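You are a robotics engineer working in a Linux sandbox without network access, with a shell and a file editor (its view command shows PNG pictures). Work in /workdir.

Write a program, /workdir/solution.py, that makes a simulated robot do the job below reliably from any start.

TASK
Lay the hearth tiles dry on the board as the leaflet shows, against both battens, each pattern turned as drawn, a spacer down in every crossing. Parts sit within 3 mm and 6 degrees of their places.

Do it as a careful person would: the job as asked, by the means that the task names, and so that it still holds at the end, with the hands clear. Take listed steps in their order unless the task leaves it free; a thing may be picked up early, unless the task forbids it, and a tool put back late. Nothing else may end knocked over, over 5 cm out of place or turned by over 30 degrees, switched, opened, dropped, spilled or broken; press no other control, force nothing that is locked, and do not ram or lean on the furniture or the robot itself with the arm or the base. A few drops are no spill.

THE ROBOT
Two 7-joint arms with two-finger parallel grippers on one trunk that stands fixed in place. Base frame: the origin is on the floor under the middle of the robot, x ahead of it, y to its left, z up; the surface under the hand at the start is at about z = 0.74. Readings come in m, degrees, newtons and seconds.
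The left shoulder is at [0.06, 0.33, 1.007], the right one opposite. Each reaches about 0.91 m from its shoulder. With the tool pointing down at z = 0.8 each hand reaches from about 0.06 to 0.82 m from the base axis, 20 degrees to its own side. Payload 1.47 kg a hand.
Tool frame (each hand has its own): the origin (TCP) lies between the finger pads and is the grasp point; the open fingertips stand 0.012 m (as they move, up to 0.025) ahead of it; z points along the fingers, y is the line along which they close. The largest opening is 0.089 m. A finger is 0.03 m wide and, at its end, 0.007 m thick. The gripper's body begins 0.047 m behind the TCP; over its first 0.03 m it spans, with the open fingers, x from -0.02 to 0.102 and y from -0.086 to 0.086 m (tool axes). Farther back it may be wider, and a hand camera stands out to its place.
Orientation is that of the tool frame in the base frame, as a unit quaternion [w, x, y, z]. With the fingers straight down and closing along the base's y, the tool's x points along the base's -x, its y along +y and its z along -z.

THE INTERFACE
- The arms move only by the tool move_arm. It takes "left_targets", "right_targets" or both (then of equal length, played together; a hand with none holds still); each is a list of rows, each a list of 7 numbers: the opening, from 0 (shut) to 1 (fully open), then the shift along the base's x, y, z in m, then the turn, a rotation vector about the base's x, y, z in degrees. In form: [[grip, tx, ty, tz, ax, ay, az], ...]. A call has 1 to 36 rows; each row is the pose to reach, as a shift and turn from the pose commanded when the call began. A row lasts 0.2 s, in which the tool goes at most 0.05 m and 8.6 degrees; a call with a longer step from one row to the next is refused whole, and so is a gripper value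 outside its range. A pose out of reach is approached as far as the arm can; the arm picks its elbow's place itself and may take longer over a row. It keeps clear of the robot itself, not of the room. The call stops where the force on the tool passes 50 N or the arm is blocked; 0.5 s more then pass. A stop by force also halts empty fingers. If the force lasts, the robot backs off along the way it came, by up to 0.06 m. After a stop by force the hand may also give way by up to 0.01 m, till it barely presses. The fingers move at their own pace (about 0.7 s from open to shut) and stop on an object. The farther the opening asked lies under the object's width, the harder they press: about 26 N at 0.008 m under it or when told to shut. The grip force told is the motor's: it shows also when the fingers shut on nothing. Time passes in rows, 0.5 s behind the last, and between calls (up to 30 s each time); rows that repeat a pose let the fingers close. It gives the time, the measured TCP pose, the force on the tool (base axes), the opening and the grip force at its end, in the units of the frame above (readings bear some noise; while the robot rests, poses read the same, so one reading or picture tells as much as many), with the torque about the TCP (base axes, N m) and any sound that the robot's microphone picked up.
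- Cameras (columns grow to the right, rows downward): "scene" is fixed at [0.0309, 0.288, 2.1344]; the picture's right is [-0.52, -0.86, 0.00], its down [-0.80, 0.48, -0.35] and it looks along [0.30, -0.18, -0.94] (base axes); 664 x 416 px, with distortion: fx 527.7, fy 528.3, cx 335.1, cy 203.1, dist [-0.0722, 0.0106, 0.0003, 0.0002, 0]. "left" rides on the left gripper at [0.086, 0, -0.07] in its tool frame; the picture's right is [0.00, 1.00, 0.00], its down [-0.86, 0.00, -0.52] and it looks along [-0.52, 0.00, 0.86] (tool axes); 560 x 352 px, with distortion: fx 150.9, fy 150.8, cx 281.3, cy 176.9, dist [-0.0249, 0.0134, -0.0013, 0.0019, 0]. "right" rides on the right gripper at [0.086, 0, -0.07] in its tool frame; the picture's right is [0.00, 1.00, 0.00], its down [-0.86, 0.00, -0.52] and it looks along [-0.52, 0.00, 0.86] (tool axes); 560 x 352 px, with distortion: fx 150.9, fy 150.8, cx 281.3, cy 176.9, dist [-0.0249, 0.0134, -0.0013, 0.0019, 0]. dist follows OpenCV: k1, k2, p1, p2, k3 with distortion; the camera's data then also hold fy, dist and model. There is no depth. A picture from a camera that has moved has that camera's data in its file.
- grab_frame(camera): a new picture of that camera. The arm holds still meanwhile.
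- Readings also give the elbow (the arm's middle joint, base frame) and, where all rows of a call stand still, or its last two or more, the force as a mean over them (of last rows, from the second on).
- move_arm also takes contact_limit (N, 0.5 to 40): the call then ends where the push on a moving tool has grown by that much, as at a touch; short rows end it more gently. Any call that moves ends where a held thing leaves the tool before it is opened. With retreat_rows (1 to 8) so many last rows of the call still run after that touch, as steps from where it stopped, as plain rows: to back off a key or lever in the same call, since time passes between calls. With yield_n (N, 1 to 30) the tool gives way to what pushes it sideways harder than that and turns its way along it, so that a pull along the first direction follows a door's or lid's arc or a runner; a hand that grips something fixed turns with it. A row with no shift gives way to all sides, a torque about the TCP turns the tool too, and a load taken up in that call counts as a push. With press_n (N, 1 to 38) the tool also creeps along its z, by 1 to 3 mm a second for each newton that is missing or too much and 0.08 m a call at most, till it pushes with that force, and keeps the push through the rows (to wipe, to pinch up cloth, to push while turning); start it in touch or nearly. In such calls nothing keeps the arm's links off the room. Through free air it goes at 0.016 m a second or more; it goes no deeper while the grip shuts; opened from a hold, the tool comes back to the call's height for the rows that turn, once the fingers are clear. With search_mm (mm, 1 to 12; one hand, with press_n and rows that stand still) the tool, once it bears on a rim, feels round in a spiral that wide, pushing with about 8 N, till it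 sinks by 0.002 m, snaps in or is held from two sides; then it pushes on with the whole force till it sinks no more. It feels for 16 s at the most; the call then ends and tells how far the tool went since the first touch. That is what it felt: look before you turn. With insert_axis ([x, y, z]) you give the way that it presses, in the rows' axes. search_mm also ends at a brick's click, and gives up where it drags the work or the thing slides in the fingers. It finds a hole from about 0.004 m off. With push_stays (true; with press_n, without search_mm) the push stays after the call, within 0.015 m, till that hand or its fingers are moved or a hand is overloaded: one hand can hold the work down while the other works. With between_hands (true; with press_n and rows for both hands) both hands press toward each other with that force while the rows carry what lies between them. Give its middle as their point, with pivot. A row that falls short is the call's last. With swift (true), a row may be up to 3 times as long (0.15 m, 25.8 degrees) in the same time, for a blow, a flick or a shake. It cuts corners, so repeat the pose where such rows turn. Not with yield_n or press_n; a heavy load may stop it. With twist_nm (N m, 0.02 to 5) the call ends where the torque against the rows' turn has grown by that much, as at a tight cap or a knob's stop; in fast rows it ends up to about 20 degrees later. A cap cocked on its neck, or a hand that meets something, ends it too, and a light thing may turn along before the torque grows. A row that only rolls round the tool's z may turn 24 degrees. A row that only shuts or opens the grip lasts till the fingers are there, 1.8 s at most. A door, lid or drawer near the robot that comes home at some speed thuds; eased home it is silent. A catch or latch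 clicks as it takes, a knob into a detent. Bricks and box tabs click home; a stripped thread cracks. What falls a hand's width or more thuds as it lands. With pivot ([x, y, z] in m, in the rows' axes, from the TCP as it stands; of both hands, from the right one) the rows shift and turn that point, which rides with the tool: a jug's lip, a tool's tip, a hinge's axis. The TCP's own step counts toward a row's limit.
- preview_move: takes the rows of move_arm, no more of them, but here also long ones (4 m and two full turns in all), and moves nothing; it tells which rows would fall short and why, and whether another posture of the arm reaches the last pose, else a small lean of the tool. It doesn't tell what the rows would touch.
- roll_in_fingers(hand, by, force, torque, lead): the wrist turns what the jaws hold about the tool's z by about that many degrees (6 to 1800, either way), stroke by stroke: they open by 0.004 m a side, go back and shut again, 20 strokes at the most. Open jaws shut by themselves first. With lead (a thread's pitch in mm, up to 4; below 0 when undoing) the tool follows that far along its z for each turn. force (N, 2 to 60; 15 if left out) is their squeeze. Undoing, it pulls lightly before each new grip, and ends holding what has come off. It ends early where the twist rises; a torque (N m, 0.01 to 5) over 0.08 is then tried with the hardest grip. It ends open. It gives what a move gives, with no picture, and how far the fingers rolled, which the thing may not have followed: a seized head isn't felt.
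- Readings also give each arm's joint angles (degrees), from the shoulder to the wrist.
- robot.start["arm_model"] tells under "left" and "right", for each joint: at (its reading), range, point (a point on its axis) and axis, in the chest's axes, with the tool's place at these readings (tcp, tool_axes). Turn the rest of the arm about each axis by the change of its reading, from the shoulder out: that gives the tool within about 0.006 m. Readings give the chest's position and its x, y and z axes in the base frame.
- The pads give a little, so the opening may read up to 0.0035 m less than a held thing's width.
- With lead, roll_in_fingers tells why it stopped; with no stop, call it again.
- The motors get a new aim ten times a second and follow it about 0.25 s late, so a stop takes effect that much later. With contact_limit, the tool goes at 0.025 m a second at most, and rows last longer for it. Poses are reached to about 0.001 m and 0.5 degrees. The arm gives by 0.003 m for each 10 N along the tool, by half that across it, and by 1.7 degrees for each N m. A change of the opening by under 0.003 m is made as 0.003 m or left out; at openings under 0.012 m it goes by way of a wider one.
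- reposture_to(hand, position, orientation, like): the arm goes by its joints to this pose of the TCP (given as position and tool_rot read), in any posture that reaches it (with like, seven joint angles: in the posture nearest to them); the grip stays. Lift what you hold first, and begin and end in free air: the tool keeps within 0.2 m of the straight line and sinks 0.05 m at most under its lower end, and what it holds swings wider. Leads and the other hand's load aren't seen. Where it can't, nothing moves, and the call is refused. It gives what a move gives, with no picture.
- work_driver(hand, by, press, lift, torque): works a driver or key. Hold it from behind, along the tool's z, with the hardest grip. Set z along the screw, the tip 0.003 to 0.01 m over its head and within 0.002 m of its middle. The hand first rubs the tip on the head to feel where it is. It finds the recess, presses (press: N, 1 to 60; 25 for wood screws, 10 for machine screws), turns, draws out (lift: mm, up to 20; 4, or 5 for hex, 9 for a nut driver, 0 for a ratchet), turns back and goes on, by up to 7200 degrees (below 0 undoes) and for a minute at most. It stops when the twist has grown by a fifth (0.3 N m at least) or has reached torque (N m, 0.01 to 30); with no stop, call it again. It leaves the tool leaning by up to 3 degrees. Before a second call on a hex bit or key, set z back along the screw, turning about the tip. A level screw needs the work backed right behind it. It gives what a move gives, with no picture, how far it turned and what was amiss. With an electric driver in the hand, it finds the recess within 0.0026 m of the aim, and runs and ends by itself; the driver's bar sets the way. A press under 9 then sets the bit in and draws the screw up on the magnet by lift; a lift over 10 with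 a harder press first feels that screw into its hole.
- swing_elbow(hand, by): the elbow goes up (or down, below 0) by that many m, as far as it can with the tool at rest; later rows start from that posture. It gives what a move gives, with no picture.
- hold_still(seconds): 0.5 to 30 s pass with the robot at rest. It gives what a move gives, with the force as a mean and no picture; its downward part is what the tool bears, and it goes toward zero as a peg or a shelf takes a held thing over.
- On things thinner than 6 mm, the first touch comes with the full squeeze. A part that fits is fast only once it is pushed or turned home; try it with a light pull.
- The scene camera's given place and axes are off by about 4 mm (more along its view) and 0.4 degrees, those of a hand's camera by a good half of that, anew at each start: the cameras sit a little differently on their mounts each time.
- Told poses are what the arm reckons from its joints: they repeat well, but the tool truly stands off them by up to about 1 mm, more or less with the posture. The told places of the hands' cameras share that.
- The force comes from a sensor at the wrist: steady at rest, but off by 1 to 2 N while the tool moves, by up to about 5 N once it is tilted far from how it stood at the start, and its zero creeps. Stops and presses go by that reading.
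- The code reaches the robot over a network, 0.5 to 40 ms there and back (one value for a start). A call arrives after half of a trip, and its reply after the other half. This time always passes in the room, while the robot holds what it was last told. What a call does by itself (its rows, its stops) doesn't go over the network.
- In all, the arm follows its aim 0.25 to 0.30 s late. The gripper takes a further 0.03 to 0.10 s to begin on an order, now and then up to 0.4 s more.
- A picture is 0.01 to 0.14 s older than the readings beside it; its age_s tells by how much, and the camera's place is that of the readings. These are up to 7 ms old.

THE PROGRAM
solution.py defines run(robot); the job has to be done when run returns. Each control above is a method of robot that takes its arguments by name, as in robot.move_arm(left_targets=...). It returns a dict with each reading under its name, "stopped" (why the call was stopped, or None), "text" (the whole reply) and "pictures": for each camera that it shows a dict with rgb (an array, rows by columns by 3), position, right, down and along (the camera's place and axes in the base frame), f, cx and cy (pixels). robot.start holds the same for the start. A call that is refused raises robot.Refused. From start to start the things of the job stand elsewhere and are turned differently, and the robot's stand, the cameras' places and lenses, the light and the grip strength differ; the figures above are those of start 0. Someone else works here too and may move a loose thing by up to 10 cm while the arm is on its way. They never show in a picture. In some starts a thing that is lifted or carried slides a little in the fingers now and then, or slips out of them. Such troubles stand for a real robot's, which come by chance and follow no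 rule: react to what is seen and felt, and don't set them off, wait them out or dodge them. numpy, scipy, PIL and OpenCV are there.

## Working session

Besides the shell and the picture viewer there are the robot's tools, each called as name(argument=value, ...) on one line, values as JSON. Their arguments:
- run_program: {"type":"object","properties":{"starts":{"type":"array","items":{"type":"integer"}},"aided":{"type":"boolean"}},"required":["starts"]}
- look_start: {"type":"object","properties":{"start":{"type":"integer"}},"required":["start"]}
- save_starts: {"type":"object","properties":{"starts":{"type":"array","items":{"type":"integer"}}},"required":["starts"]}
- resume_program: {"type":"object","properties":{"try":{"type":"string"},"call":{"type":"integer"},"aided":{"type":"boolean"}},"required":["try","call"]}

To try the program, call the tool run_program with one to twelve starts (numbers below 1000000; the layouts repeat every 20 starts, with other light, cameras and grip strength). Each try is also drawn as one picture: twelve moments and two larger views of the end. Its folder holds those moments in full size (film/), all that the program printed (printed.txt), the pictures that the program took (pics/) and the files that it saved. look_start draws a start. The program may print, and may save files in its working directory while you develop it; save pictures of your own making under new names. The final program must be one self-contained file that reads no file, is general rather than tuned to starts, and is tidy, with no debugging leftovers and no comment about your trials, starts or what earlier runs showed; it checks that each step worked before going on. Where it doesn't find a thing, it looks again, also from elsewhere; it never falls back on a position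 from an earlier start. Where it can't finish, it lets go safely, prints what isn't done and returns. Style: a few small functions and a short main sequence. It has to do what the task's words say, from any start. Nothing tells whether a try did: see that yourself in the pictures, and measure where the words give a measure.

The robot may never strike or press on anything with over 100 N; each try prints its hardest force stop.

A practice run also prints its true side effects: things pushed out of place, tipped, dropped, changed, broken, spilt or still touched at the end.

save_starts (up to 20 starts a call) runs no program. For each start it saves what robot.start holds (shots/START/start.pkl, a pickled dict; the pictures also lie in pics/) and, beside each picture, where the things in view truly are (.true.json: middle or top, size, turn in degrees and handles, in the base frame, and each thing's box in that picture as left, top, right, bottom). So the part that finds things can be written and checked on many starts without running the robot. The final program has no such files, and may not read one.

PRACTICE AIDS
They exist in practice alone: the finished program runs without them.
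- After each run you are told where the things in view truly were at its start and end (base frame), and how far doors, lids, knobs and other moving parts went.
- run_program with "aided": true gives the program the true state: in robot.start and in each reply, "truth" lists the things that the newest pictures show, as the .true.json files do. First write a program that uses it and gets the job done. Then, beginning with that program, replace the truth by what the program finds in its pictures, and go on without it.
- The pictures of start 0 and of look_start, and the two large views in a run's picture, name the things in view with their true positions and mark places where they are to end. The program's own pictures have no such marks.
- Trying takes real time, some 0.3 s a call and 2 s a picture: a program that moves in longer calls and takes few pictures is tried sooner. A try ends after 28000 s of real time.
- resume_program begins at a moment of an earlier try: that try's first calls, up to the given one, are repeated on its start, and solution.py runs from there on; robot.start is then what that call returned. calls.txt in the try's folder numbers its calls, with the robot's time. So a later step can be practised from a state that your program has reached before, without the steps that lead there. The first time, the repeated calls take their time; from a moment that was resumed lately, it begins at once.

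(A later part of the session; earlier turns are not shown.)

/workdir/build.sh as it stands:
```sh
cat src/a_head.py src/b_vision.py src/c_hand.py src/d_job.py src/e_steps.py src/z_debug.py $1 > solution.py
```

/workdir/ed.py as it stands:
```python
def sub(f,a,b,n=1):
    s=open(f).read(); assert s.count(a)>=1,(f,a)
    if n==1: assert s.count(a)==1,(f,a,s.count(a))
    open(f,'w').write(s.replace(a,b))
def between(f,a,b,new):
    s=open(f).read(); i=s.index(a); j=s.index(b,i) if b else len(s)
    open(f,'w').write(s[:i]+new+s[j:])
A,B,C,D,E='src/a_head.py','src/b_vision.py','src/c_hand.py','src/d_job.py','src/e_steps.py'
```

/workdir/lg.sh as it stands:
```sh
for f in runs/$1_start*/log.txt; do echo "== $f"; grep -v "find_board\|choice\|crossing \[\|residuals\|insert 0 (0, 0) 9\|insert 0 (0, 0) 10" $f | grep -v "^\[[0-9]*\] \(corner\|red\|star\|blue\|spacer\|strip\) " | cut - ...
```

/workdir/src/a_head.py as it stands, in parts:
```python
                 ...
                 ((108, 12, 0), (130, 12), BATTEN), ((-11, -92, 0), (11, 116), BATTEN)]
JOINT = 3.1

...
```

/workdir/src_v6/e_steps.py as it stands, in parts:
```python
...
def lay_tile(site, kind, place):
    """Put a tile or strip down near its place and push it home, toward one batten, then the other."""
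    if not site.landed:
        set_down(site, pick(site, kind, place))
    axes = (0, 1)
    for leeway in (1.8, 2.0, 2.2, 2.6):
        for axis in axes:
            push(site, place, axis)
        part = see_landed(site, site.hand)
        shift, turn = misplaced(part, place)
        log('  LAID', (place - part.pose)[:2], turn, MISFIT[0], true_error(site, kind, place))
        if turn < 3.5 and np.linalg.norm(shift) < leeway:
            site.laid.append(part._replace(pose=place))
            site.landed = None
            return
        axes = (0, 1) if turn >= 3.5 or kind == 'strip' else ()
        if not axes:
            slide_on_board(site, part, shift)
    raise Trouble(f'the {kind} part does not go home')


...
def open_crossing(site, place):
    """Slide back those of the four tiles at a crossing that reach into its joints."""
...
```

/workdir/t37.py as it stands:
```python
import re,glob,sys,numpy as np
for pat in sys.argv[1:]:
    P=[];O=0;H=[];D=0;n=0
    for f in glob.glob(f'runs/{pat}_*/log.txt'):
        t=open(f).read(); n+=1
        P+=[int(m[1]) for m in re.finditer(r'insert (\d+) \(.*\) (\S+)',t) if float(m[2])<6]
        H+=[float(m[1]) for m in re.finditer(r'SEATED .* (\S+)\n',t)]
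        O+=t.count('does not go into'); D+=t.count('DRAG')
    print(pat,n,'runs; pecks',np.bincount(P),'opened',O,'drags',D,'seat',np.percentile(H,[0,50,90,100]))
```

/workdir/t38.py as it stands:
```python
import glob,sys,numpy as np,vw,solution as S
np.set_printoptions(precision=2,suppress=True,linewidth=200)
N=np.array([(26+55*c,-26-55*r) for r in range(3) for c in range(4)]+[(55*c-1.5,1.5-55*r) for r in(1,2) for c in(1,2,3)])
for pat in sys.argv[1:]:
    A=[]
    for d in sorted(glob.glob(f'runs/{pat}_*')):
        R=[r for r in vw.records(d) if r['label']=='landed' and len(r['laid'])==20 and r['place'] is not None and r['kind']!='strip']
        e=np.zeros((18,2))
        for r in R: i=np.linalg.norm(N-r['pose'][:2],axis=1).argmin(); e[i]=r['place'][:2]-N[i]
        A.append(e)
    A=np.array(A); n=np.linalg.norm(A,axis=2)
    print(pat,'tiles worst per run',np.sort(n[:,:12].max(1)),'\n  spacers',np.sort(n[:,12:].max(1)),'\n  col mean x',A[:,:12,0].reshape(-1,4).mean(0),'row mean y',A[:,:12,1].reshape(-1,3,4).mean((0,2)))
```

View /workdir/view/x.png

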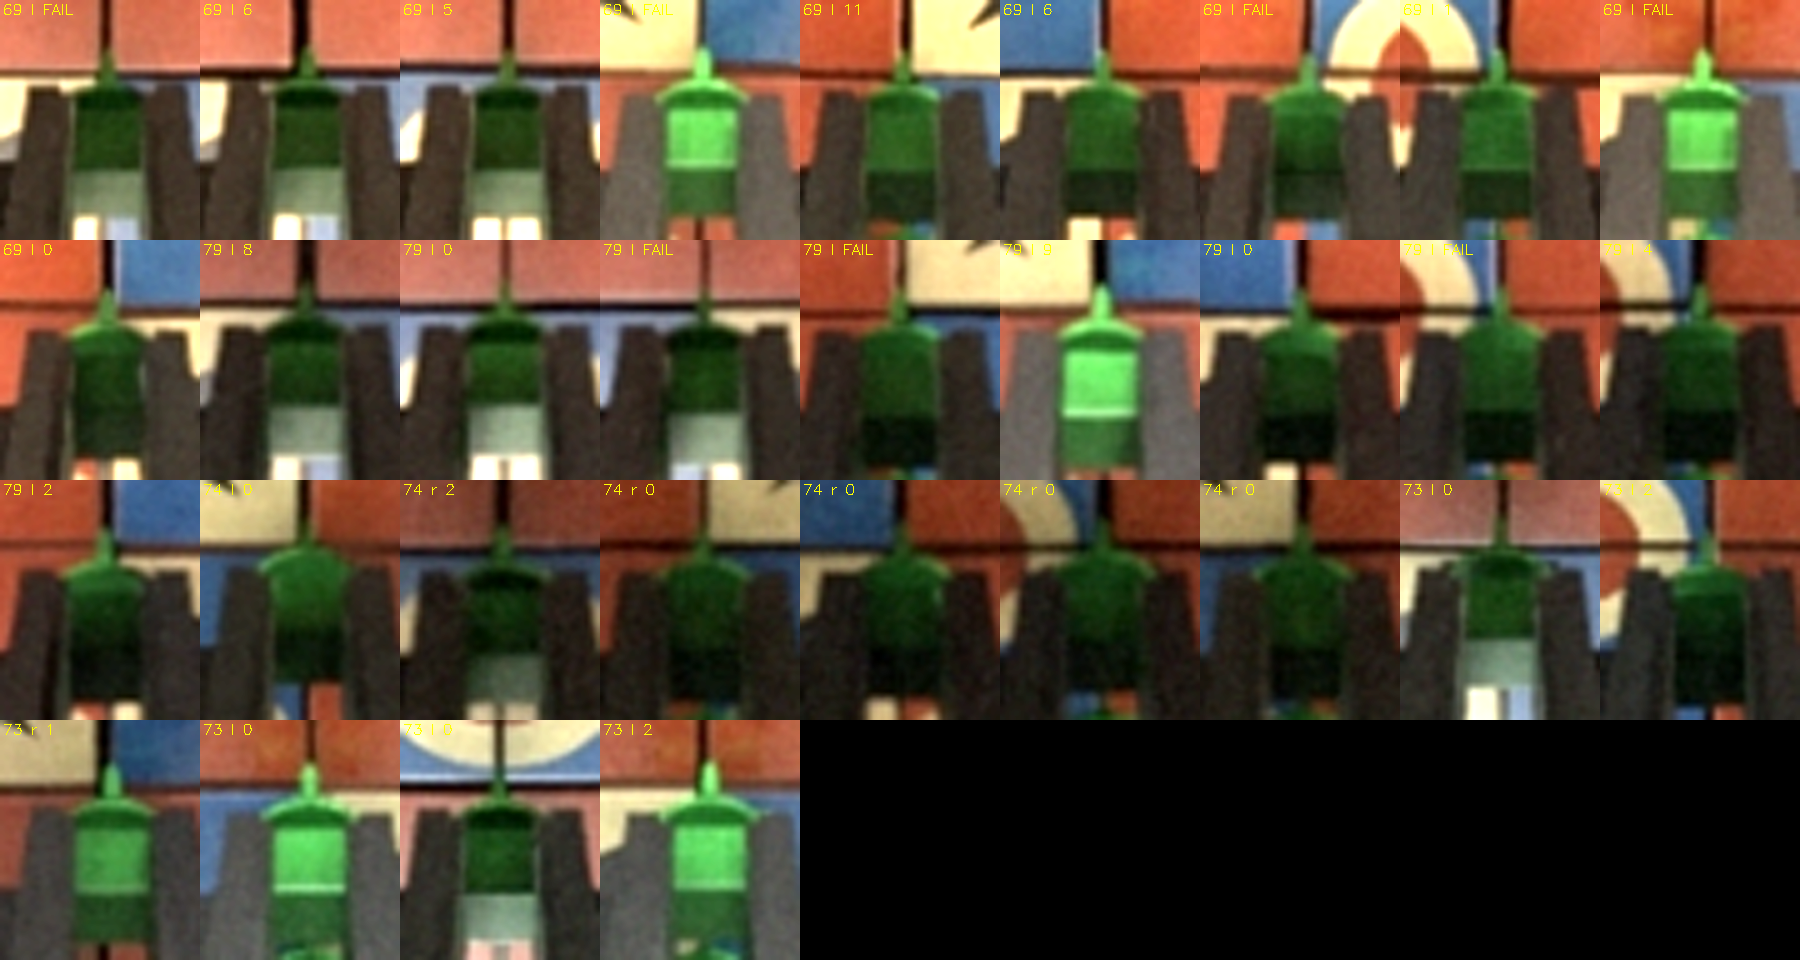

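```bash
cd /workdir && python - <<'E'
from ed import *
sub(A,"JOINT = 3.1","JOINT = 3.2")
sub(E,"for leeway in (1.8, 2.0, 2.2, 2.6):","for leeway in (1.4, 1.7, 2.0, 2.4):")
E
sh build.sh
```

```text
(no output)
```

run_program(starts=[69,79,70,91,80,81,82,83])

```text
start 69: the program ran to its end; ended at 1447 s after 753 calls; force stops 0; side effects: none; picture: runs/047_start69/film.png
truly, at the start (base frame, m): tile layout board middle [0.464, 0.09, 0.75], turned -86.0 degrees; black and red corner tile middle [0.484, 0.352, 0.745], turned -88.0 degrees; plain red tile middle [0.34, 0.304, 0.745], turned -32.0 degrees; plain red tile middle [0.383, -0.185, 0.745], turned 3.0 degrees; black and red corner tile middle [0.363, -0.094, 0.745], turned -79.0 degrees; beige star tile middle [0.606, -0.186, 0.745], turned 27.0 degrees; blue half rosette tile middle [0.584, 0.302, 0.745], turned -88.0 degrees; blue half rosette tile middle [0.481, -0.105, 0.745], turned -88.0 degrees; beige star tile middle [0.374, 0.44, 0.745], turned 25.0 degrees; black and red corner tile middle [0.44, 0.275, 0.745], turned -90.0 degrees; plain red tile middle [0.71, 0.346, 0.745], turned -12.0 degrees; plain red tile middle [0.513, -0.187, 0.745], turned -112.0 degrees; black and red corner tile middle [0.594, -0.096, 0.745], turned -4.0 degrees; green tile spacer middle [0.308, 0.206, 0.753], turned 4.0 degrees; green tile spacer middle [0.265, 0.198, 0.753], turned -89.0 degrees; green tile spacer middle [0.282, 0.028, 0.753], turned -147.0 degrees
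truly, at the end (base frame, m): tile layout board middle [0.464, 0.09, 0.75], turned -86.0 degrees; black and red corner tile middle [0.415, 0.168, 0.758], turned 4.0 degrees; plain red tile middle [0.528, 0.121, 0.758], turned -86.0 degrees; plain red tile middle [0.418, 0.114, 0.758], turned 4.0 degrees; black and red corner tile middle [0.536, 0.011, 0.758], turned -176.0 degrees; beige star tile middle [0.482, 0.007, 0.758], turned 94.0 degrees; blue half rosette tile middle [0.478, 0.062, 0.758], turned 94.0 degrees; blue half rosette tile middle [0.474, 0.117, 0.758], turned -86.0 degrees; beige star tile middle [0.47, 0.172, 0.758], turned 4.0 degrees; black and red corner tile middle [0.524, 0.176, 0.758], turned -86.0 degrees; plain red tile middle [0.423, 0.059, 0.758], turned -86.0 degrees; plain red tile middle [0.532, 0.066, 0.758], turned -86.0 degrees; black and red corner tile middle [0.427, 0.003, 0.758], turned 94.0 degrees; green tile spacer middle [0.499, 0.147, 0.768], turned 4.0 degrees; green tile spacer middle [0.452, 0.032, 0.768], turned -85.0 degrees; green tile spacer middle [0.445, 0.143, 0.768], turned -86.0 degrees

start 79: the program ran to its end; ended at 1229 s after 652 calls; force stops 0; side effects: none; picture: runs/047_start79/film.png
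truly, at the start (base frame, m): tile layout board middle [0.465, 0.09, 0.75], turned -90.0 degrees; black and red corner tile middle [0.488, 0.408, 0.745], turned -15.0 degrees; plain red tile middle [0.381, 0.32, 0.745], turned 127.0 degrees; plain red tile middle [0.413, -0.213, 0.745], turned 26.0 degrees; black and red corner tile middle [0.37, -0.119, 0.745], turned 1.0 degrees; beige star tile middle [0.657, -0.196, 0.745], turned 110.0 degrees; blue half rosette tile middle [0.584, 0.273, 0.745], turned -79.0 degrees; blue half rosette tile middle [0.462, -0.12, 0.745], turned -3.0 degrees; beige star tile middle [0.393, 0.412, 0.745], turned 134.0 degrees; black and red corner tile middle [0.467, 0.284, 0.745], turned -82.0 degrees; plain red tile middle [0.59, 0.356, 0.745], turned -61.0 degrees; plain red tile middle [0.56, -0.195, 0.745], turned 138.0 degrees; black and red corner tile middle [0.578, -0.096, 0.745], turned 7.0 degrees; green tile spacer middle [0.289, 0.246, 0.753], turned -58.0 degrees; green tile spacer middle [0.309, 0.19, 0.753], turned -81.0 degrees; green tile spacer middle [0.301, 0.054, 0.753], turned -33.0 degrees
truly, at the end (base frame, m): tile layout board middle [0.465, 0.09, 0.75], turned -90.0 degrees; black and red corner tile middle [0.421, 0.172, 0.758], turned 0.0 degrees; plain red tile middle [0.531, 0.116, 0.758], turned 90.0 degrees; beige star tile middle [0.476, 0.007, 0.758], turned 180.0 degrees; blue half rosette tile middle [0.476, 0.062, 0.758], turned 89.0 degrees; blue half rosette tile middle [0.476, 0.117, 0.758], turned -90.0 degrees; beige star tile middle [0.476, 0.172, 0.758], turned 90.0 degrees; black and red corner tile middle [0.531, 0.171, 0.758], turned -90.0 degrees; plain red tile middle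 [0.421, 0.117, 0.758], turned -90.0 degrees; plain red tile middle [0.531, 0.061, 0.758], turned 180.0 degrees; black and red corner tile middle [0.531, 0.006, 0.758], turned 180.0 degrees; green tile spacer middle [0.504, 0.144, 0.768], turned -90.0 degrees; green tile spacer middle [0.504, 0.089, 0.768], turned 0.0 degrees; green tile spacer middle [0.503, 0.034, 0.768], turned -180.0 degrees; green tile spacer middle [0.449, 0.09, 0.768], turned 0.0 degrees; green tile spacer middle [0.449, 0.144, 0.768], turned -90.0 degrees

start 70: the program ran to its end; ended at 1465 s after 799 calls; force stops 0; side effects: none; picture: runs/047_start70/film.png
truly, at the start (base frame, m): tile layout board middle [0.463, -0.055, 0.75], turned 5.0 degrees; black and red corner tile middle [0.46, 0.215, 0.745], turned -88.0 degrees; plain red tile middle [0.314, 0.175, 0.745], turned -13.0 degrees; plain red tile middle [0.276, -0.293, 0.745], turned -122.0 degrees; black and red corner tile middle [0.373, -0.257, 0.745], turned 20.0 degrees; beige star tile middle [0.623, -0.33, 0.745], turned 81.0 degrees; blue half rosette tile middle [0.585, 0.157, 0.745], turned -97.0 degrees; blue half rosette tile middle [0.478, -0.228, 0.745], turned 0.0 degrees; beige star tile middle [0.356, 0.266, 0.745], turned -88.0 degrees; black and red corner tile middle [0.48, 0.131, 0.745], turned -15.0 degrees; plain red tile middle [0.607, 0.265, 0.745], turned 108.0 degrees; plain red tile middle [0.455, -0.374, 0.745], turned 3.0 degrees; black and red corner tile middle [0.577, -0.233, 0.745], turned -2.0 degrees; green tile spacer middle [0.396, 0.167, 0.753], turned 173.0 degrees; green tile spacer middle [0.269, 0.056, 0.753], turned -179.0 degrees; green tile spacer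 middle [0.277, 0.007, 0.753], turned 94.0 degrees
truly, at the end (base frame, m): tile layout board middle [0.463, -0.055, 0.75], turned 5.0 degrees; black and red corner tile middle [0.541, 0.017, 0.758], turned -85.0 degrees; plain red tile middle [0.432, 0.008, 0.758], turned 5.0 degrees; plain red tile middle [0.495, -0.098, 0.758], turned -85.0 degrees; black and red corner tile middle [0.385, -0.106, 0.758], turned 95.0 degrees; beige star tile middle [0.381, -0.051, 0.758], turned 95.0 degrees; blue half rosette tile middle [0.491, -0.043, 0.758], turned -175.0 degrees; blue half rosette tile middle [0.436, -0.047, 0.758], turned 4.0 degrees; beige star tile middle [0.546, -0.038, 0.758], turned -85.0 degrees; black and red corner tile middle [0.377, 0.004, 0.758], turned 5.0 degrees; plain red tile middle [0.486, 0.013, 0.758], turned 95.0 degrees; plain red tile middle [0.44, -0.101, 0.758], turned 5.0 degrees; black and red corner tile middle [0.551, -0.093, 0.758], turned -175.0 degrees; green tile spacer middle [0.406, -0.021, 0.768], turned -176.0 degrees; green tile spacer middle [0.516, -0.013, 0.768], turned -175.0 degrees; green tile spacer middle [0.461, -0.017, 0.768], turned 94.0 degrees

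start 91: the program ran to its end; ended at 1484 s after 767 calls; force stops 0; side effects: none; picture: runs/047_start91/film.png
truly, at the start (base frame, m): tile layout board middle [0.565, 0.04, 0.75], turned -90.0 degrees; black and red corner tile middle [0.638, 0.435, 0.745], turned 179.0 degrees; plain red tile middle [0.482, 0.265, 0.745], turned 1.0 degrees; plain red tile middle [0.473, -0.231, 0.745], turned -85.0 degrees; black and red corner tile middle [0.485, -0.153, 0.745], turned 2.0 degrees; beige star tile middle [0.674, -0.258, 0.745], turned 28.0 degrees; blue half rosette tile middle [0.654, 0.229, 0.745], turned -87.0 degrees; blue half rosette tile middle [0.572, -0.158, 0.745], turned -9.0 degrees; beige star tile middle [0.581, 0.318, 0.745], turned 136.0 degrees; black and red corner tile middle [0.562, 0.234, 0.745], turned -76.0 degrees; plain red tile middle [0.699, 0.328, 0.745], turned 148.0 degrees; plain red tile middle [0.571, -0.258, 0.745], turned -52.0 degrees; black and red corner tile middle [0.693, -0.153, 0.745], turned -10.0 degrees; green tile spacer middle [0.418, 0.145, 0.753], turned -177.0 degrees; green tile spacer middle [0.386, 0.093, 0.753], turned 77.0 degrees; green tile spacer middle [0.41, 0.049, 0.753], turned -170.0 degrees
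truly, at the end (base frame, m): tile layout board middle [0.565, 0.04, 0.75], turned -90.0 degrees; black and red corner tile middle [0.52, 0.122, 0.758], turned 0.0 degrees; plain red tile middle [0.631, 0.066, 0.758], turned 0.0 degrees; plain red tile middle [0.52, 0.011, 0.758], turned -90.0 degrees; black and red corner tile middle [0.631, -0.045, 0.758], turned -180.0 degrees; beige star tile middle [0.576, -0.044, 0.758], turned 90.0 degrees; blue half rosette tile middle [0.576, 0.066, 0.758], turned -90.0 degrees; blue half rosette tile middle [0.575, 0.011, 0.758], turned 90.0 degrees; beige star tile middle [0.575, 0.122, 0.758], turned 90.0 degrees; black and red corner tile middle [0.631, 0.122, 0.758], turned -90.0 degrees; plain red tile middle [0.52, 0.067, 0.758], turned 90.0 degrees; plain red tile middle [0.631, 0.011, 0.758], turned 0.0 degrees; green tile spacer middle [0.604, 0.094, 0.768], turned 180.0 degrees; green tile spacer middle [0.548, 0.094, 0.768], turned 90.0 degrees; green tile spacer middle [0.604, 0.038, 0.768], turned 180.0 degrees; green tile spacer middle [0.548, 0.039, 0.768], turned 180.0 degrees

start 80: the program ran to its end; ended at 1388 s after 688 calls; force stops 0; side effects: none; picture: runs/047_start80/film.png
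truly, at the start (base frame, m): tile layout board middle [0.478, 0.046, 0.75], turned -90.0 degrees; black and red corner tile middle [0.523, 0.35, 0.745], turned -25.0 degrees; plain red tile middle [0.355, 0.251, 0.745], turned 1.0 degrees; plain red tile middle [0.357, -0.262, 0.745], turned 128.0 degrees; black and red corner tile middle [0.358, -0.132, 0.745], turned -82.0 degrees; beige star tile middle [0.586, -0.25, 0.745], turned -114.0 degrees; blue half rosette tile middle [0.566, 0.249, 0.745], turned -100.0 degrees; blue half rosette tile middle [0.458, -0.148, 0.745], turned -5.0 degrees; beige star tile middle [0.376, 0.376, 0.745], turned -93.0 degrees; black and red corner tile middle [0.446, 0.252, 0.745], turned -88.0 degrees; plain red tile middle [0.67, 0.333, 0.745], turned -31.0 degrees; plain red tile middle [0.482, -0.274, 0.745], turned -117.0 degrees; black and red corner tile middle [0.56, -0.167, 0.745], turned -2.0 degrees; green tile spacer middle [0.257, 0.23, 0.753], turned -125.0 degrees; green tile spacer middle [0.245, 0.181, 0.753], turned 20.0 degrees; green tile spacer middle [0.294, 0.109, 0.753], turned 68.0 degrees
truly, at the end (base frame, m): tile layout board middle [0.478, 0.046, 0.75], turned -90.0 degrees; black and red corner tile middle [0.433, 0.128, 0.758], turned 0.0 degrees; plain red tile middle [0.543, 0.073, 0.758], turned 0.0 degrees; plain red tile middle [0.433, 0.074, 0.758], turned -180.0 degrees; black and red corner tile middle [0.544, -0.036, 0.758], turned -180.0 degrees; beige star tile middle [0.488, -0.036, 0.758], turned -90.0 degrees; blue half rosette tile middle [0.489, 0.019, 0.758], turned 90.0 degrees; blue half rosette tile middle [0.488, 0.073, 0.758], turned -91.0 degrees; beige star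 tile middle [0.489, 0.128, 0.758], turned -90.0 degrees; black and red corner tile middle [0.543, 0.128, 0.758], turned -90.0 degrees; plain red tile middle [0.433, 0.019, 0.758], turned -90.0 degrees; plain red tile middle [0.544, 0.019, 0.758], turned -90.0 degrees; black and red corner tile middle [0.433, -0.037, 0.758], turned 90.0 degrees; green tile spacer middle [0.461, -0.008, 0.768], turned -180.0 degrees; green tile spacer middle [0.46, 0.101, 0.768], turned 0.0 degrees; green tile spacer middle [0.516, 0.101, 0.768], turned 89.0 degrees

start 81: the program ran to its end; ended at 1331 s after 668 calls; force stops 0; side effects: none; picture: runs/047_start81/film.png
truly, at the start (base frame, m): tile layout board middle [0.525, -0.019, 0.75], turned -91.0 degrees; black and red corner tile middle [0.491, 0.275, 0.745], turned -88.0 degrees; plain red tile middle [0.406, 0.194, 0.745], turned -5.0 degrees; plain red tile middle [0.42, -0.285, 0.745], turned -89.0 degrees; black and red corner tile middle [0.343, -0.221, 0.745], turned 59.0 degrees; beige star tile middle [0.636, -0.304, 0.745], turned -47.0 degrees; blue half rosette tile middle [0.723, 0.154, 0.745], turned 57.0 degrees; blue half rosette tile middle [0.463, -0.215, 0.745], turned -1.0 degrees; beige star tile middle [0.326, 0.215, 0.745], turned -72.0 degrees; black and red corner tile middle [0.558, 0.169, 0.745], turned -69.0 degrees; plain red tile middle [0.708, 0.236, 0.745], turned 180.0 degrees; plain red tile middle [0.552, -0.272, 0.745], turned 88.0 degrees; black and red corner tile middle [0.575, -0.197, 0.745], turned -5.0 degrees; green tile spacer middle [0.317, 0.071, 0.753], turned 22.0 degrees; green tile spacer middle [0.325, 0.119, 0.753], turned -160.0 degrees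; green tile spacer middle [0.371, 0.061, 0.753], turned -100.0 degrees
truly, at the end (base frame, m): tile layout board middle [0.525, -0.019, 0.75], turned -91.0 degrees; black and red corner tile middle [0.484, 0.064, 0.758], turned -2.0 degrees; plain red tile middle [0.592, 0.006, 0.758], turned -1.0 degrees; plain red tile middle [0.482, 0.009, 0.758], turned -92.0 degrees; black and red corner tile middle [0.48, -0.101, 0.758], turned 89.0 degrees; beige star tile middle [0.535, -0.103, 0.758], turned -1.0 degrees; blue half rosette tile middle [0.536, -0.047, 0.758], turned 89.0 degrees; blue half rosette tile middle [0.537, 0.007, 0.758], turned -92.0 degrees; beige star tile middle [0.539, 0.063, 0.758], turned -91.0 degrees; black and red corner tile middle [0.593, 0.061, 0.758], turned -91.0 degrees; plain red tile middle [0.481, -0.046, 0.758], turned 179.0 degrees; plain red tile middle [0.59, -0.049, 0.758], turned 89.0 degrees; black and red corner tile middle [0.589, -0.104, 0.758], turned 179.0 degrees; green tile spacer middle [0.508, -0.074, 0.768], turned -2.0 degrees; green tile spacer middle [0.511, 0.036, 0.768], turned 178.0 degrees; green tile spacer middle [0.565, 0.034, 0.768], turned -91.0 degrees

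start 82: the program ran to its end; ended at 1300 s after 665 calls; force stops 0; side effects: none; picture: runs/047_start82/film.png
truly, at the start (base frame, m): tile layout board middle [0.533, -0.02, 0.75], turned -87.0 degrees; black and red corner tile middle [0.554, 0.26, 0.745], turned -106.0 degrees; plain red tile middle [0.373, 0.176, 0.745], turned -153.0 degrees; plain red tile middle [0.43, -0.3, 0.745], turned -79.0 degrees; black and red corner tile middle [0.334, -0.194, 0.745], turned 34.0 degrees; beige star tile middle [0.707, -0.192, 0.745], turned 16.0 degrees; blue half rosette tile middle [0.639, 0.197, 0.745], turned -62.0 degrees; blue half rosette tile middle [0.476, -0.212, 0.745], turned 1.0 degrees; beige star tile middle [0.319, 0.256, 0.745], turned -90.0 degrees; black and red corner tile middle [0.469, 0.192, 0.745], turned -74.0 degrees; plain red tile middle [0.654, 0.313, 0.745], turned 176.0 degrees; plain red tile middle [0.532, -0.293, 0.745], turned -58.0 degrees; black and red corner tile middle [0.618, -0.243, 0.745], turned -7.0 degrees; green tile spacer middle [0.303, 0.191, 0.753], turned 59.0 degrees; green tile spacer middle [0.367, 0.068, 0.753], turned 54.0 degrees; green tile spacer middle [0.309, 0.093, 0.753], turned 150.0 degrees
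truly, at the end (base frame, m): tile layout board middle [0.533, -0.02, 0.75], turned -87.0 degrees; black and red corner tile middle [0.484, 0.059, 0.758], turned 3.0 degrees; plain red tile middle [0.597, 0.01, 0.758], turned -177.0 degrees; plain red tile middle [0.487, 0.004, 0.758], turned -87.0 degrees; black and red corner tile middle [0.493, -0.106, 0.758], turned 93.0 degrees; beige star tile middle [0.549, -0.103, 0.758], turned 3.0 degrees; blue half rosette tile middle [0.542, 0.007, 0.758], turned -87.0 degrees; blue half rosette tile middle [0.545, -0.048, 0.758], turned 93.0 degrees; beige star tile middle [0.539, 0.062, 0.758], turned -87.0 degrees; black and red corner tile middle [0.594, 0.065, 0.758], turned -87.0 degrees; plain red tile middle [0.49, -0.051, 0.758], turned -176.0 degrees; plain red tile middle [0.6, -0.044, 0.758], turned 3.0 degrees; black and red corner tile middle [0.604, -0.099, 0.758], turned -177.0 degrees; green tile spacer middle [0.519, -0.077, 0.768], turned 94.0 degrees; green tile spacer middle [0.568, 0.036, 0.768], turned 93.0 degrees; green tile spacer middle [0.513, 0.033, 0.768], turned -176.0 degrees

start 83: the program ran to its end; ended at 1324 s after 665 calls; force stops 0; side effects: none; picture: runs/047_start83/film.png
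truly, at the start (base frame, m): tile layout board middle [0.439, -0.071, 0.75], turned -87.0 degrees; black and red corner tile middle [0.45, 0.28, 0.745], turned 66.0 degrees; plain red tile middle [0.35, 0.113, 0.745], turned -95.0 degrees; plain red tile middle [0.334, -0.346, 0.745], turned -161.0 degrees; black and red corner tile middle [0.352, -0.256, 0.745], turned 171.0 degrees; beige star tile middle [0.661, -0.25, 0.745], turned -3.0 degrees; blue half rosette tile middle [0.537, 0.176, 0.745], turned -106.0 degrees; blue half rosette tile middle [0.429, -0.277, 0.745], turned 0.0 degrees; beige star tile middle [0.359, 0.236, 0.745], turned -138.0 degrees; black and red corner tile middle [0.447, 0.163, 0.745], turned -85.0 degrees; plain red tile middle [0.552, 0.27, 0.745], turned 118.0 degrees; plain red tile middle [0.513, -0.33, 0.745], turned -170.0 degrees; black and red corner tile middle [0.588, -0.266, 0.745], turned -7.0 degrees; green tile spacer middle [0.26, 0.091, 0.753], turned -144.0 degrees; green tile spacer middle [0.248, 0.044, 0.753], turned 171.0 degrees; green tile spacer middle [0.257, -0.01, 0.753], turned -30.0 degrees
truly, at the end (base frame, m): tile layout board middle [0.439, -0.071, 0.75], turned -87.0 degrees; black and red corner tile middle [0.4, -0.157, 0.758], turned 93.0 degrees; plain red tile middle [0.504, -0.04, 0.758], turned -87.0 degrees; plain red tile middle [0.394, -0.047, 0.758], turned -87.0 degrees; black and red corner tile middle [0.51, -0.15, 0.758], turned -177.0 degrees; beige star tile middle [0.456, -0.153, 0.758], turned 4.0 degrees; blue half rosette tile middle [0.452, -0.099, 0.758], turned 94.0 degrees; blue half rosette tile middle [0.449, -0.044, 0.758], turned -86.0 degrees; beige star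 tile middle [0.446, 0.012, 0.758], turned -177.0 degrees; black and red corner tile middle [0.5, 0.015, 0.758], turned -87.0 degrees; plain red tile middle [0.397, -0.102, 0.758], turned 93.0 degrees; plain red tile middle [0.507, -0.095, 0.758], turned -177.0 degrees; black and red corner tile middle [0.391, 0.008, 0.758], turned 3.0 degrees; green tile spacer middle [0.426, -0.128, 0.768], turned -176.0 degrees; green tile spacer middle [0.42, -0.018, 0.768], turned -176.0 degrees; green tile spacer middle [0.481, -0.124, 0.768], turned -86.0 degrees
```

```bash
cd /workdir && python t37.py 047; python t38.py 047; sh lg.sh 047 150 | grep -v "CHECK\|LAID\|SEATED\|insert 0\|survey\|gauge\|  board " | head -150
```

```text
047 8 runs; pecks [32  5  3  3  1  0  1  1  0  0  0  0  0  0  0  0  0  0  1  0  0  1] opened 1 drags 12 seat [-0.9 -0.4 -0.3 -0.2]
047 tiles worst per run [0.72 0.86 1.02 1.02 1.41 1.46 1.56 1.72] 
  spacers [0.88 1.1  1.18 1.3  1.38 1.74 2.37 2.52] 
  col mean x [0.19 0.12 0.3  0.51] row mean y [ 0.05 -0.21 -0.1 ]
== runs/047_start69/log.txt
[140]   push left 1 0 0 from 14.55 0.00 0.35 STOPPED
[177] STOP stopped in row 5 (right hand): the held thing left the tool; the commanded pose is now the measured one
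[177] TROUBLE a part slipped from the right hand
[184]   lies [(0.25, [368.0, -89.0, 746.0], 282, 0)] []
[347]   insert 6 (0.8, -0.7) 0.80
[368]   insert 1 (0.8, 0) 1.00
[401]   insert 7 (-0.8, 0.7) 0.90
[468]   DRAG right red [-1.62  0.47] [ 0.57 -0.08]
[471]   UNFOLD right [-126.7, 67.6, 132.9, 142.5, -42.7, 94.6, -93.4]
[504]   DRAG left red [-1.57 -0.81] [0.31 0.12]
[541]   DRAG right corner [-0.97 -1.37] [0.38 0.24]
[600]   insert 21 (2.4, 0) 0.20
[661]   down 3.03 18.00
[679]   UNFOLD right [-105.5, 88.6, 133.1, 139.2, -53.8, 115.4, -77.2]
== runs/047_start70/log.txt
[149] STOP stopped in row 16 (left hand): the held thing left the tool; the commanded pose is now the measured one
[149] TROUBLE a part slipped from the left hand
[156]   lies [(0.68, [526.0, 77.0, 759.0], 6, 28)] []
[164]   down 5.10 51.90
[297] STOP stopped in row 10 (left hand): the held thing left the tool; the commanded pose is now the measured one
[297] TROUBLE a part slipped from the left hand
[304]   lies [(0.98, [410.0, 172.0, 770.0], 84, 38)] []
[310]   lies [(1.0, [412.0, 181.0, 767.0], 67, 42)] []
[318]   lies [(1.03, [414.0, 182.0, 765.0], 71, 38)] []
[324]   lies [(0.82, [412.0, 181.0, 766.0], 71, 40)] []
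[330]   lies [(0.88, [407.0, 184.0, 766.0], 66, 40)] []
[336]   lies [(0.94, [403.0, 168.0, 772.0], 69, 0)] []
[342]   lies [(1.19, [442.0, 173.0, 746.0], 2, 0)] []
[342] TROUBLE the star part is not to be seen where it was
[451]   UNFOLD left [-125.7, 69.1, 132.8, 142.5, -43.6, 95.5, -92.0]
[483]   DRAG right corner [-1.03 -0.4 ] [ 0.42 -0.17]
[543] STOP stopped in row 5 (right hand): the held thing left the tool; the commanded pose is now the measured one
[543] TROUBLE a part slipped from the right hand
[550]   lies [(0.17, [542.0, -147.0, 758.0], 117, 0)] []
[554] STOP stopped in row 5 (right hand): the held thing left the tool; the commanded pose is now the measured one
[554] TROUBLE a part slipped from the right hand
[561]   lies [(0.18, [540.0, -149.0, 758.0], 121, 0)] []
[654]   insert 18 (0.8, -1.4) 1.00
[710]   inspect strip [273.95 305.01  52.48] 2.19 0.56
[776]   SHORT right [ 2.3  -0.33  2.  ] [57.6, 7.8, -29.0, 142.1, 7.3, 30.9, 63.2]
[777]   PRESSED [1.6, -2.7, 9.5] None [ 419.1 -138.4  790.8]
[778]   SHORT right [-2.5   0.27 -2.1 ] [58.0, 6.0, -29.2, 142.2, 5.2, 33.1, 64.9]
[779]   DRAG right strip [-2.01  0.44] [ 0.12 -0.04]
[785]   SHORT right [2.36 0.04 1.9 ] [56.2, 7.6, -27.5, 142.1, 6.9, 30.9, 63.5]
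[787]   SHORT right [-2.95 -0.17 -3.24] [56.7, 5.8, -27.8, 142.4, 4.8, 32.8, 65.5]
[788]   DRAG right strip [-2.06 -0.04] [ 0.45 -0.22]
== runs/047_start79/log.txt
[518]   insert 1 (0.8, 0) 0.50
[543]   insert 3 (0, 0.7) 0.80
== runs/047_start80/log.txt
[265] STOP stopped in row 9 (left hand): the held thing left the tool; the commanded pose is now the measured one
[265] TROUBLE a part slipped from the left hand
[272]   lies [(0.27, [472.0, 22.0, 763.0], 95, 12)] []
[386]   insert 4 (0, -0.7) 1.00
[427]   DRAG left corner [-0.4  1.2] [ 0.2  -0.18]
[460]   UNFOLD right [-119.8, 74.1, 132.0, 141.5, -46.7, 100.8, -87.9]
[555]   insert 1 (0.8, 0) 0.80
[581]   insert 1 (0.8, 0) 0.70
== runs/047_start81/log.txt
[86]   UNFOLD left [-112.2, 82.2, 132.0, 140.4, -50.9, 108.4, -82.0]
[497]   UNFOLD right [-121.6, 72.1, 132.0, 141.6, -45.6, 99.1, -89.7]
[558]   insert 3 (0, 0.7) 0.50
[565]   UNFOLD right [-138.5, 57.0, 137.2, 143.6, -34.9, 86.1, -102.6]
== runs/047_start82/log.txt
[87]   UNFOLD left [-112.7, 81.6, 131.9, 140.5, -50.7, 107.8, -82.9]
[156] STOP stopped in row 4 (right hand): the held thing left the tool; the commanded pose is now the measured one
[156] TROUBLE a part slipped from the right hand
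[163]   lies [(0.48, [532.0, -292.0, 746.0], 35, 0)] []
[360]   insert 2 (-0.8, 0) 0.50
[388]   UNFOLD right [-123.8, 70.1, 132.4, 142.1, -44.5, 97.0, -91.2]
[537]   insert 1 (0.8, 0) 0.60
[594]   inspect strip [ 328.25 -308.94   29.51] 2.44 0.47
[596]   inspect strip [ 327.75 -308.97   29.36] 0.51 0.56
[603]   down 2.83 17.80
== runs/047_start83/log.txt
[115]   push left 1 0 0 from 15.76 0.00 0.15 STOPPED
[294]   BOARD not seen 41
[370]   insert 2 (-0.8, 0) 0.80
[431]   UNFOLD right [-115.8, 78.4, 131.7, 140.8, -49.0, 104.7, -84.9]
[467]   BOARD not seen 39
[507]   UNFOLD left [-106.3, 88.3, 133.0, 139.6, -53.6, 114.8, -78.0]
[554]   insert 3 (0, 0.7) 0.80
== runs/047_start91/log.txt
[376]   inspect corner [639.17 436.4  178.87] 1.23 0.57
[405]   DRAG left corner [1.41 0.01] [0.18 0.04]
[412]   DRAG left corner [1.01 1.4 ] [ 0.   -0.39]
[564]   OPEN star [-0.5  0.5] 
[566]   OPEN blue [0.1 1.7] 
[571]   DRAG left blue [ 1.7 -0.1] [-0.04 -0.05]
[573]   OPEN corner [-0.  -4.9] 
[577]   SHORT left [ 2.9  -0.09  2.1 ] [10.1, 22.7, 14.4, 120.4, -9.5, 37.6, -13.9]
[579]   SHORT left [-3.46  0.24 -3.33] [9.5, 21.1, 15.1, 121.2, -8.5, 38.6, -14.9]
[580]   DRAG left corner [-4.9  -0.01] [0.37 0.07]
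[582]   OPEN red [ 0.1 -0.7] 
[587]   DRAG left red [-0.7 -0.1] [ 0.19 -0.  ]
[587] TROUBLE the spacer does not go into its crossing
[594]   lies [(0.08, [386.0, 93.0, 752.0], 70, 1)] []
[651]   insert 2 (-0.8, 0) 0.70
```

```bash
cd /workdir && cat t26.py; cat t34.py; cat t35.py; ls; wc -l src/*.py
```

```text
import sys
from vw import *
ims=[]
run=int(sys.argv[1])
for s in sys.argv[2:]:
    R=rec(run,int(s))
    E=[r for r in R if r['label']=='end']
    a,b=[boardview(r,step=0.6) for r in E]; a=np.where(a.any(2,keepdims=True),a,b); cv2.putText(a,s,(4,18),0,0.7,(255,255,255),2)
    ims+=[a]
save('x',grid(ims,4))
"""python t34.py RUN start:x,y,yaw ... : the board as the last pictures of final-build tries show it"""
import sys
from vw import *
import solution as S
run=int(sys.argv[1]); ims=[]
for a in sys.argv[2:]:
    s,p=a.split(':'); mid=np.array(eval(p),float); d=f'runs/{run:03d}_start{s}'
    print(s,repr(open(d+'/printed.txt').read()))
    P=runpics(d)[-5:]; board=S.compose(mid,np.r_[-S.BOARD_MIDDLE,0])
    g=S.mesh(np.arange(-35,250,0.6),np.arange(35,-220,-0.6)); pts=S.at_height(S.to_world(board,g),763.)
    im=np.zeros(g.shape[:2]+(3,)); 
    best=max(P,key=lambda p:S.View(p,np.zeros(6)).pixels(pts)[1].mean())
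    for p in P+[best]:
        v=S.View(p,np.zeros(6)); c,seen=v.sample(v.rgb,pts); im[seen]=c[seen]
    im=(im*150/np.percentile(im,90)).transpose(1,0,2).clip(0,255).astype('u1').copy(); cv2.putText(im,s,(4,18),0,0.7,(255,255,255),2); ims.append(im)
save('x',grid(ims,3))
"""Errors of the true end poses (board frame) from the nominal places."""
import numpy as np, solution as S
T={60:((478,46,-90),[(433,128,0),(544,72,0),(432,72,180),(544,-38,180),(489,-39,-90),(488,16,90),(488,72,-90),(488,128,-90),(543,127,-90),(433,17,-90),(544,17,-89),(433,-39,90),(460,-11,180),(460,100,0),(515,100,90)]),
61:((525,-19,-91),[(483,65,-1),(592,5,-2),(481,9,-91),(479,-102,88),(534,-103,-1),(535,-48,89),(537,7,-92),(538,63,-92),(593,62,-91),(480,-47,179),(590,-49,89),(589,-105,179),(509,37,-2),(508,-20,179),(565,34,-92)]),
62:((533,-20,-87),[(484,59,3),(597,10,-177),(487,5,-86),(493,-106,93),(548,-103,3),(542,7,-87),(545,-48,93),(539,62,-87),(594,65,-87),(490,-51,-177),(600,-45,3),(603,-100,-176),(519,-77,3),(568,36,94),(512,34,-177)]),
63:((440,-71,-87),[(400,-157,93),(504,-40,-87),(393,-46,-87),(510,-150,-177),(454,-154,3),(452,-98,93),(448,-43,-87),(445,11,-177),(500,15,-87),(396,-102,95),(507,-95,-177),(390,8,3),(426,-127,-177),(419,-17,-176),(474,-14,-87)]),
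64:((585,-60,-86),[(546,-146,94),(539,-36,4),(653,-83,-86),(534,18,4),(602,-143,94),(594,-32,-86),(598,-87,95),(590,22,-176),(645,27,-86),(543,-92,-176),(649,-28,-176),(657,-139,-176),(619,-3,-86),(564,-7,5),(568,-62,-86)]),
65:((486,-124,-89),[(440,-43,1),(551,-96,1),(440,-98,91),(553,-207,-179),(498,-208,1),(497,-152,91),(496,-97,-89),(495,-42,-89),(550,-41,-89),(441,-153,1),(552,-151,91),(443,-209,91),(523,-69,-89),(525,-180,-179),(468,-69,1)]),
66:((481,37,-95),[(444,122,-5),(439,67,-95),(434,12,-95),(429,-43,85),(484,-48,175),(494,62,-95),(489,7,85),(499,117,-4),(554,113,-95),(549,57,85),(544,3,-95),(539,-52,175),(459,-18,-95),(469,92,-5),(524,88,-5)]),
67:((549,-113,-91),[(502,-196,89),(504,-85,-1),(615,-87,-90),(505,-30,-1),(559,-196,-1),(559,-141,88),(559,-86,-91),(561,-31,-91),(617,-32,-91),(503,-140,-91),(614,-142,179),(614,-197,179),(588,-59,-91),(532,-58,-91),(531,-113,-91)]),
70:((463,-55,5),[(542,17,-85),(432,8,5),(496,-98,-85),(386,-107,95),(381,-51,95),(492,-43,-175),(436,-47,4),(547,-38,-175),(376,4,5),(487,13,95),(440,-102,5),(552,-92,-175),(462,-17,-175),(517,-12,-175),(407,-22,94)]),
75:((564,-6,-92),[(521,77,-2),(631,18,-2),(629,-38,178),(517,-89,88),(572,-91,-2),(574,-36,89),(575,20,-92),(577,75,-2),(633,73,-92),(519,21,88),(518,-34,-2),(628,-93,178),(604,47,-2),(603,-9,-91),(546,-7,-2)]),
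77:((602,-8,-94),[(550,-88,86),(670,13,176),(559,22,175),(564,77,-5),(605,-92,-5),(614,18,-95),(610,-38,85),(619,73,-94),(674,68,-94),(554,-33,-95),(665,-42,-94),(661,-97,176),(579,-63,-94),(589,47,-95),(644,43,85)]),
91:((565,40,-90),[(520,122,0),(631,66,0),(520,11,-91),(631,-45,180),(576,-44,90),(575,67,-90),(575,11,90),(575,122,90),(631,122,-90),(520,67,91),(631,11,0),(519,-45,90),(603,94,180),(547,95,90),(603,39,180)])}
N=[('t',(26+55*c,-26-55*r),y) for r,row in enumerate([(0,None,None,-90),(None,0,180,None),(90,None,None,180)]) for c,y in enumerate(row)]+[('s',(55*c-1.5,1.5-55*r),None) for r in(1,2) for c in(1,2,3)]
for s,(b,L) in T.items():
    B=S.compose(np.array(b,float),np.r_[-S.BOARD_MIDDLE,0]); E=[]
    for p in L:
        q=S.relative(B,np.array(p,float)); k,xy,y=min(N,key=lambda n:np.linalg.norm(q[:2]-n[1]))
        E.append((np.linalg.norm(q[:2]-xy),abs(S.wrap(q[2]-(y or 0),90 if y is None else 360))))
    print(s,np.max(E,0).round(1))
__pycache__
build.sh
cal.pkl
ed.py
final.py
final_v6.py
geo.py
lg.sh
lint.py
mkbench.py
mos.py
pics
plib.py
probe1.py
probe2.py
probe3.py
probe4.py
probe5.py
runs
shots
solution.py
src
src_v1
src_v2
src_v3
src_v4
src_v5
src_v6
start0
t1.py
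t10.py
t11.py
t12.py
t13.py
t14.py
t15.py
t16.py
t17.py
t18.py
t19.py
t2.py
t20.py
t21.py
t22.py
t23.py
t24.py
t25.py
t26.py
t27.py
t28.py
t29.py
t3.py
t30.pkl
t30.py
t31.py
t32.py
t33.pkl
t33.py
t34.py
t35.py
t36.py
t37.py
t38.py
t39.py
t4.py
t5.py
t6.py
t7.py
t8.py
t9.py
tv1.py
tv2.py
tv3.py
tv4.py
tv5.py
tv6.py
tv7.py
tv8.py
tv9.py
view
vw.py
  117 src/a_head.py
  404 src/b_vision.py
  180 src/c_hand.py
  287 src/d_job.py
  584 src/e_steps.py
   38 src/hand0.py
   55 src/x_bench.py
   22 src/x_cal.py
   38 src/x_drag.py
   25 src/x_drop.py
   26 src/x_search.py
    5 src/x_survey.py
   71 src/z_debug.py
 1852 total
```

```bash
cd /workdir && python t26.py 47 69 79 70 91 80 81 82 83; cat final.py; cat lint.py
```

```text
"""Concatenate the sources without the debugging lines."""
import re
out=[]
for f in 'a_head b_vision c_hand d_job e_steps'.split():
    for l in open(f'src/{f}.py').read().split('\n')[:-1]:
        s=l.strip()
        if re.match(r'(log\(|record\(|MISFIT|debug_|if .*: log\(|for view in views: record)',s): continue
        out.append(l)
s='\n'.join(out)+'\n'
assert not re.search(r'\blog\(\'|record\(|MISFIT|debug|true_error|true_near',s)
open('solution.py','w').write(s)
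import ast,re,sys
src=open('solution.py').read(); t=ast.parse(src)
names=[n.id for n in ast.walk(t) if isinstance(n,ast.Name) and isinstance(n.ctx,ast.Load)]+[n.attr for n in ast.walk(t) if isinstance(n,ast.Attribute) and isinstance(n.ctx,ast.Load)]
for n in ast.walk(t):
    if isinstance(n,(ast.FunctionDef,ast.ClassDef)) and n.name not in names and not n.name.startswith('__') and n.name!='run': print('unused def',n.name)
    if isinstance(n,(ast.Import,ast.ImportFrom)):
        for a in n.names:
            if (a.asname or a.name) not in names: print('unused import',a.name)
    if isinstance(n,ast.Attribute) and isinstance(n.ctx,ast.Store) and n.attr not in names: print('unused attr',n.attr)
    if isinstance(n,ast.FunctionDef):
        loads={m.id for m in ast.walk(n) if isinstance(m,ast.Name) and isinstance(m.ctx,ast.Load)}
        for m in ast.walk(n):
            if isinstance(m,ast.Name) and isinstance(m.ctx,ast.Store) and m.id not in loads and m.id!='_': print('unused local',n.name,m.id)
            if isinstance(m,ast.arg) and m.arg not in loads and m.arg!='self': print('unused arg',n.name,m.arg)
        if n.end_lineno-n.lineno>28: print('long',n.name,n.end_lineno-n.lineno)
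for n in t.body:
    if isinstance(n,ast.Assign):
        for m in ast.walk(n):
            if isinstance(m,ast.Name) and isinstance(m.ctx,ast.Store) and m.id not in names: print('unused const',m.id)
for i,l in enumerate(src.split('\n')):
    if len(l)>120: print('wide',i+1)
if re.search(r'\n\n\n\n',src): print('blank lines')
```

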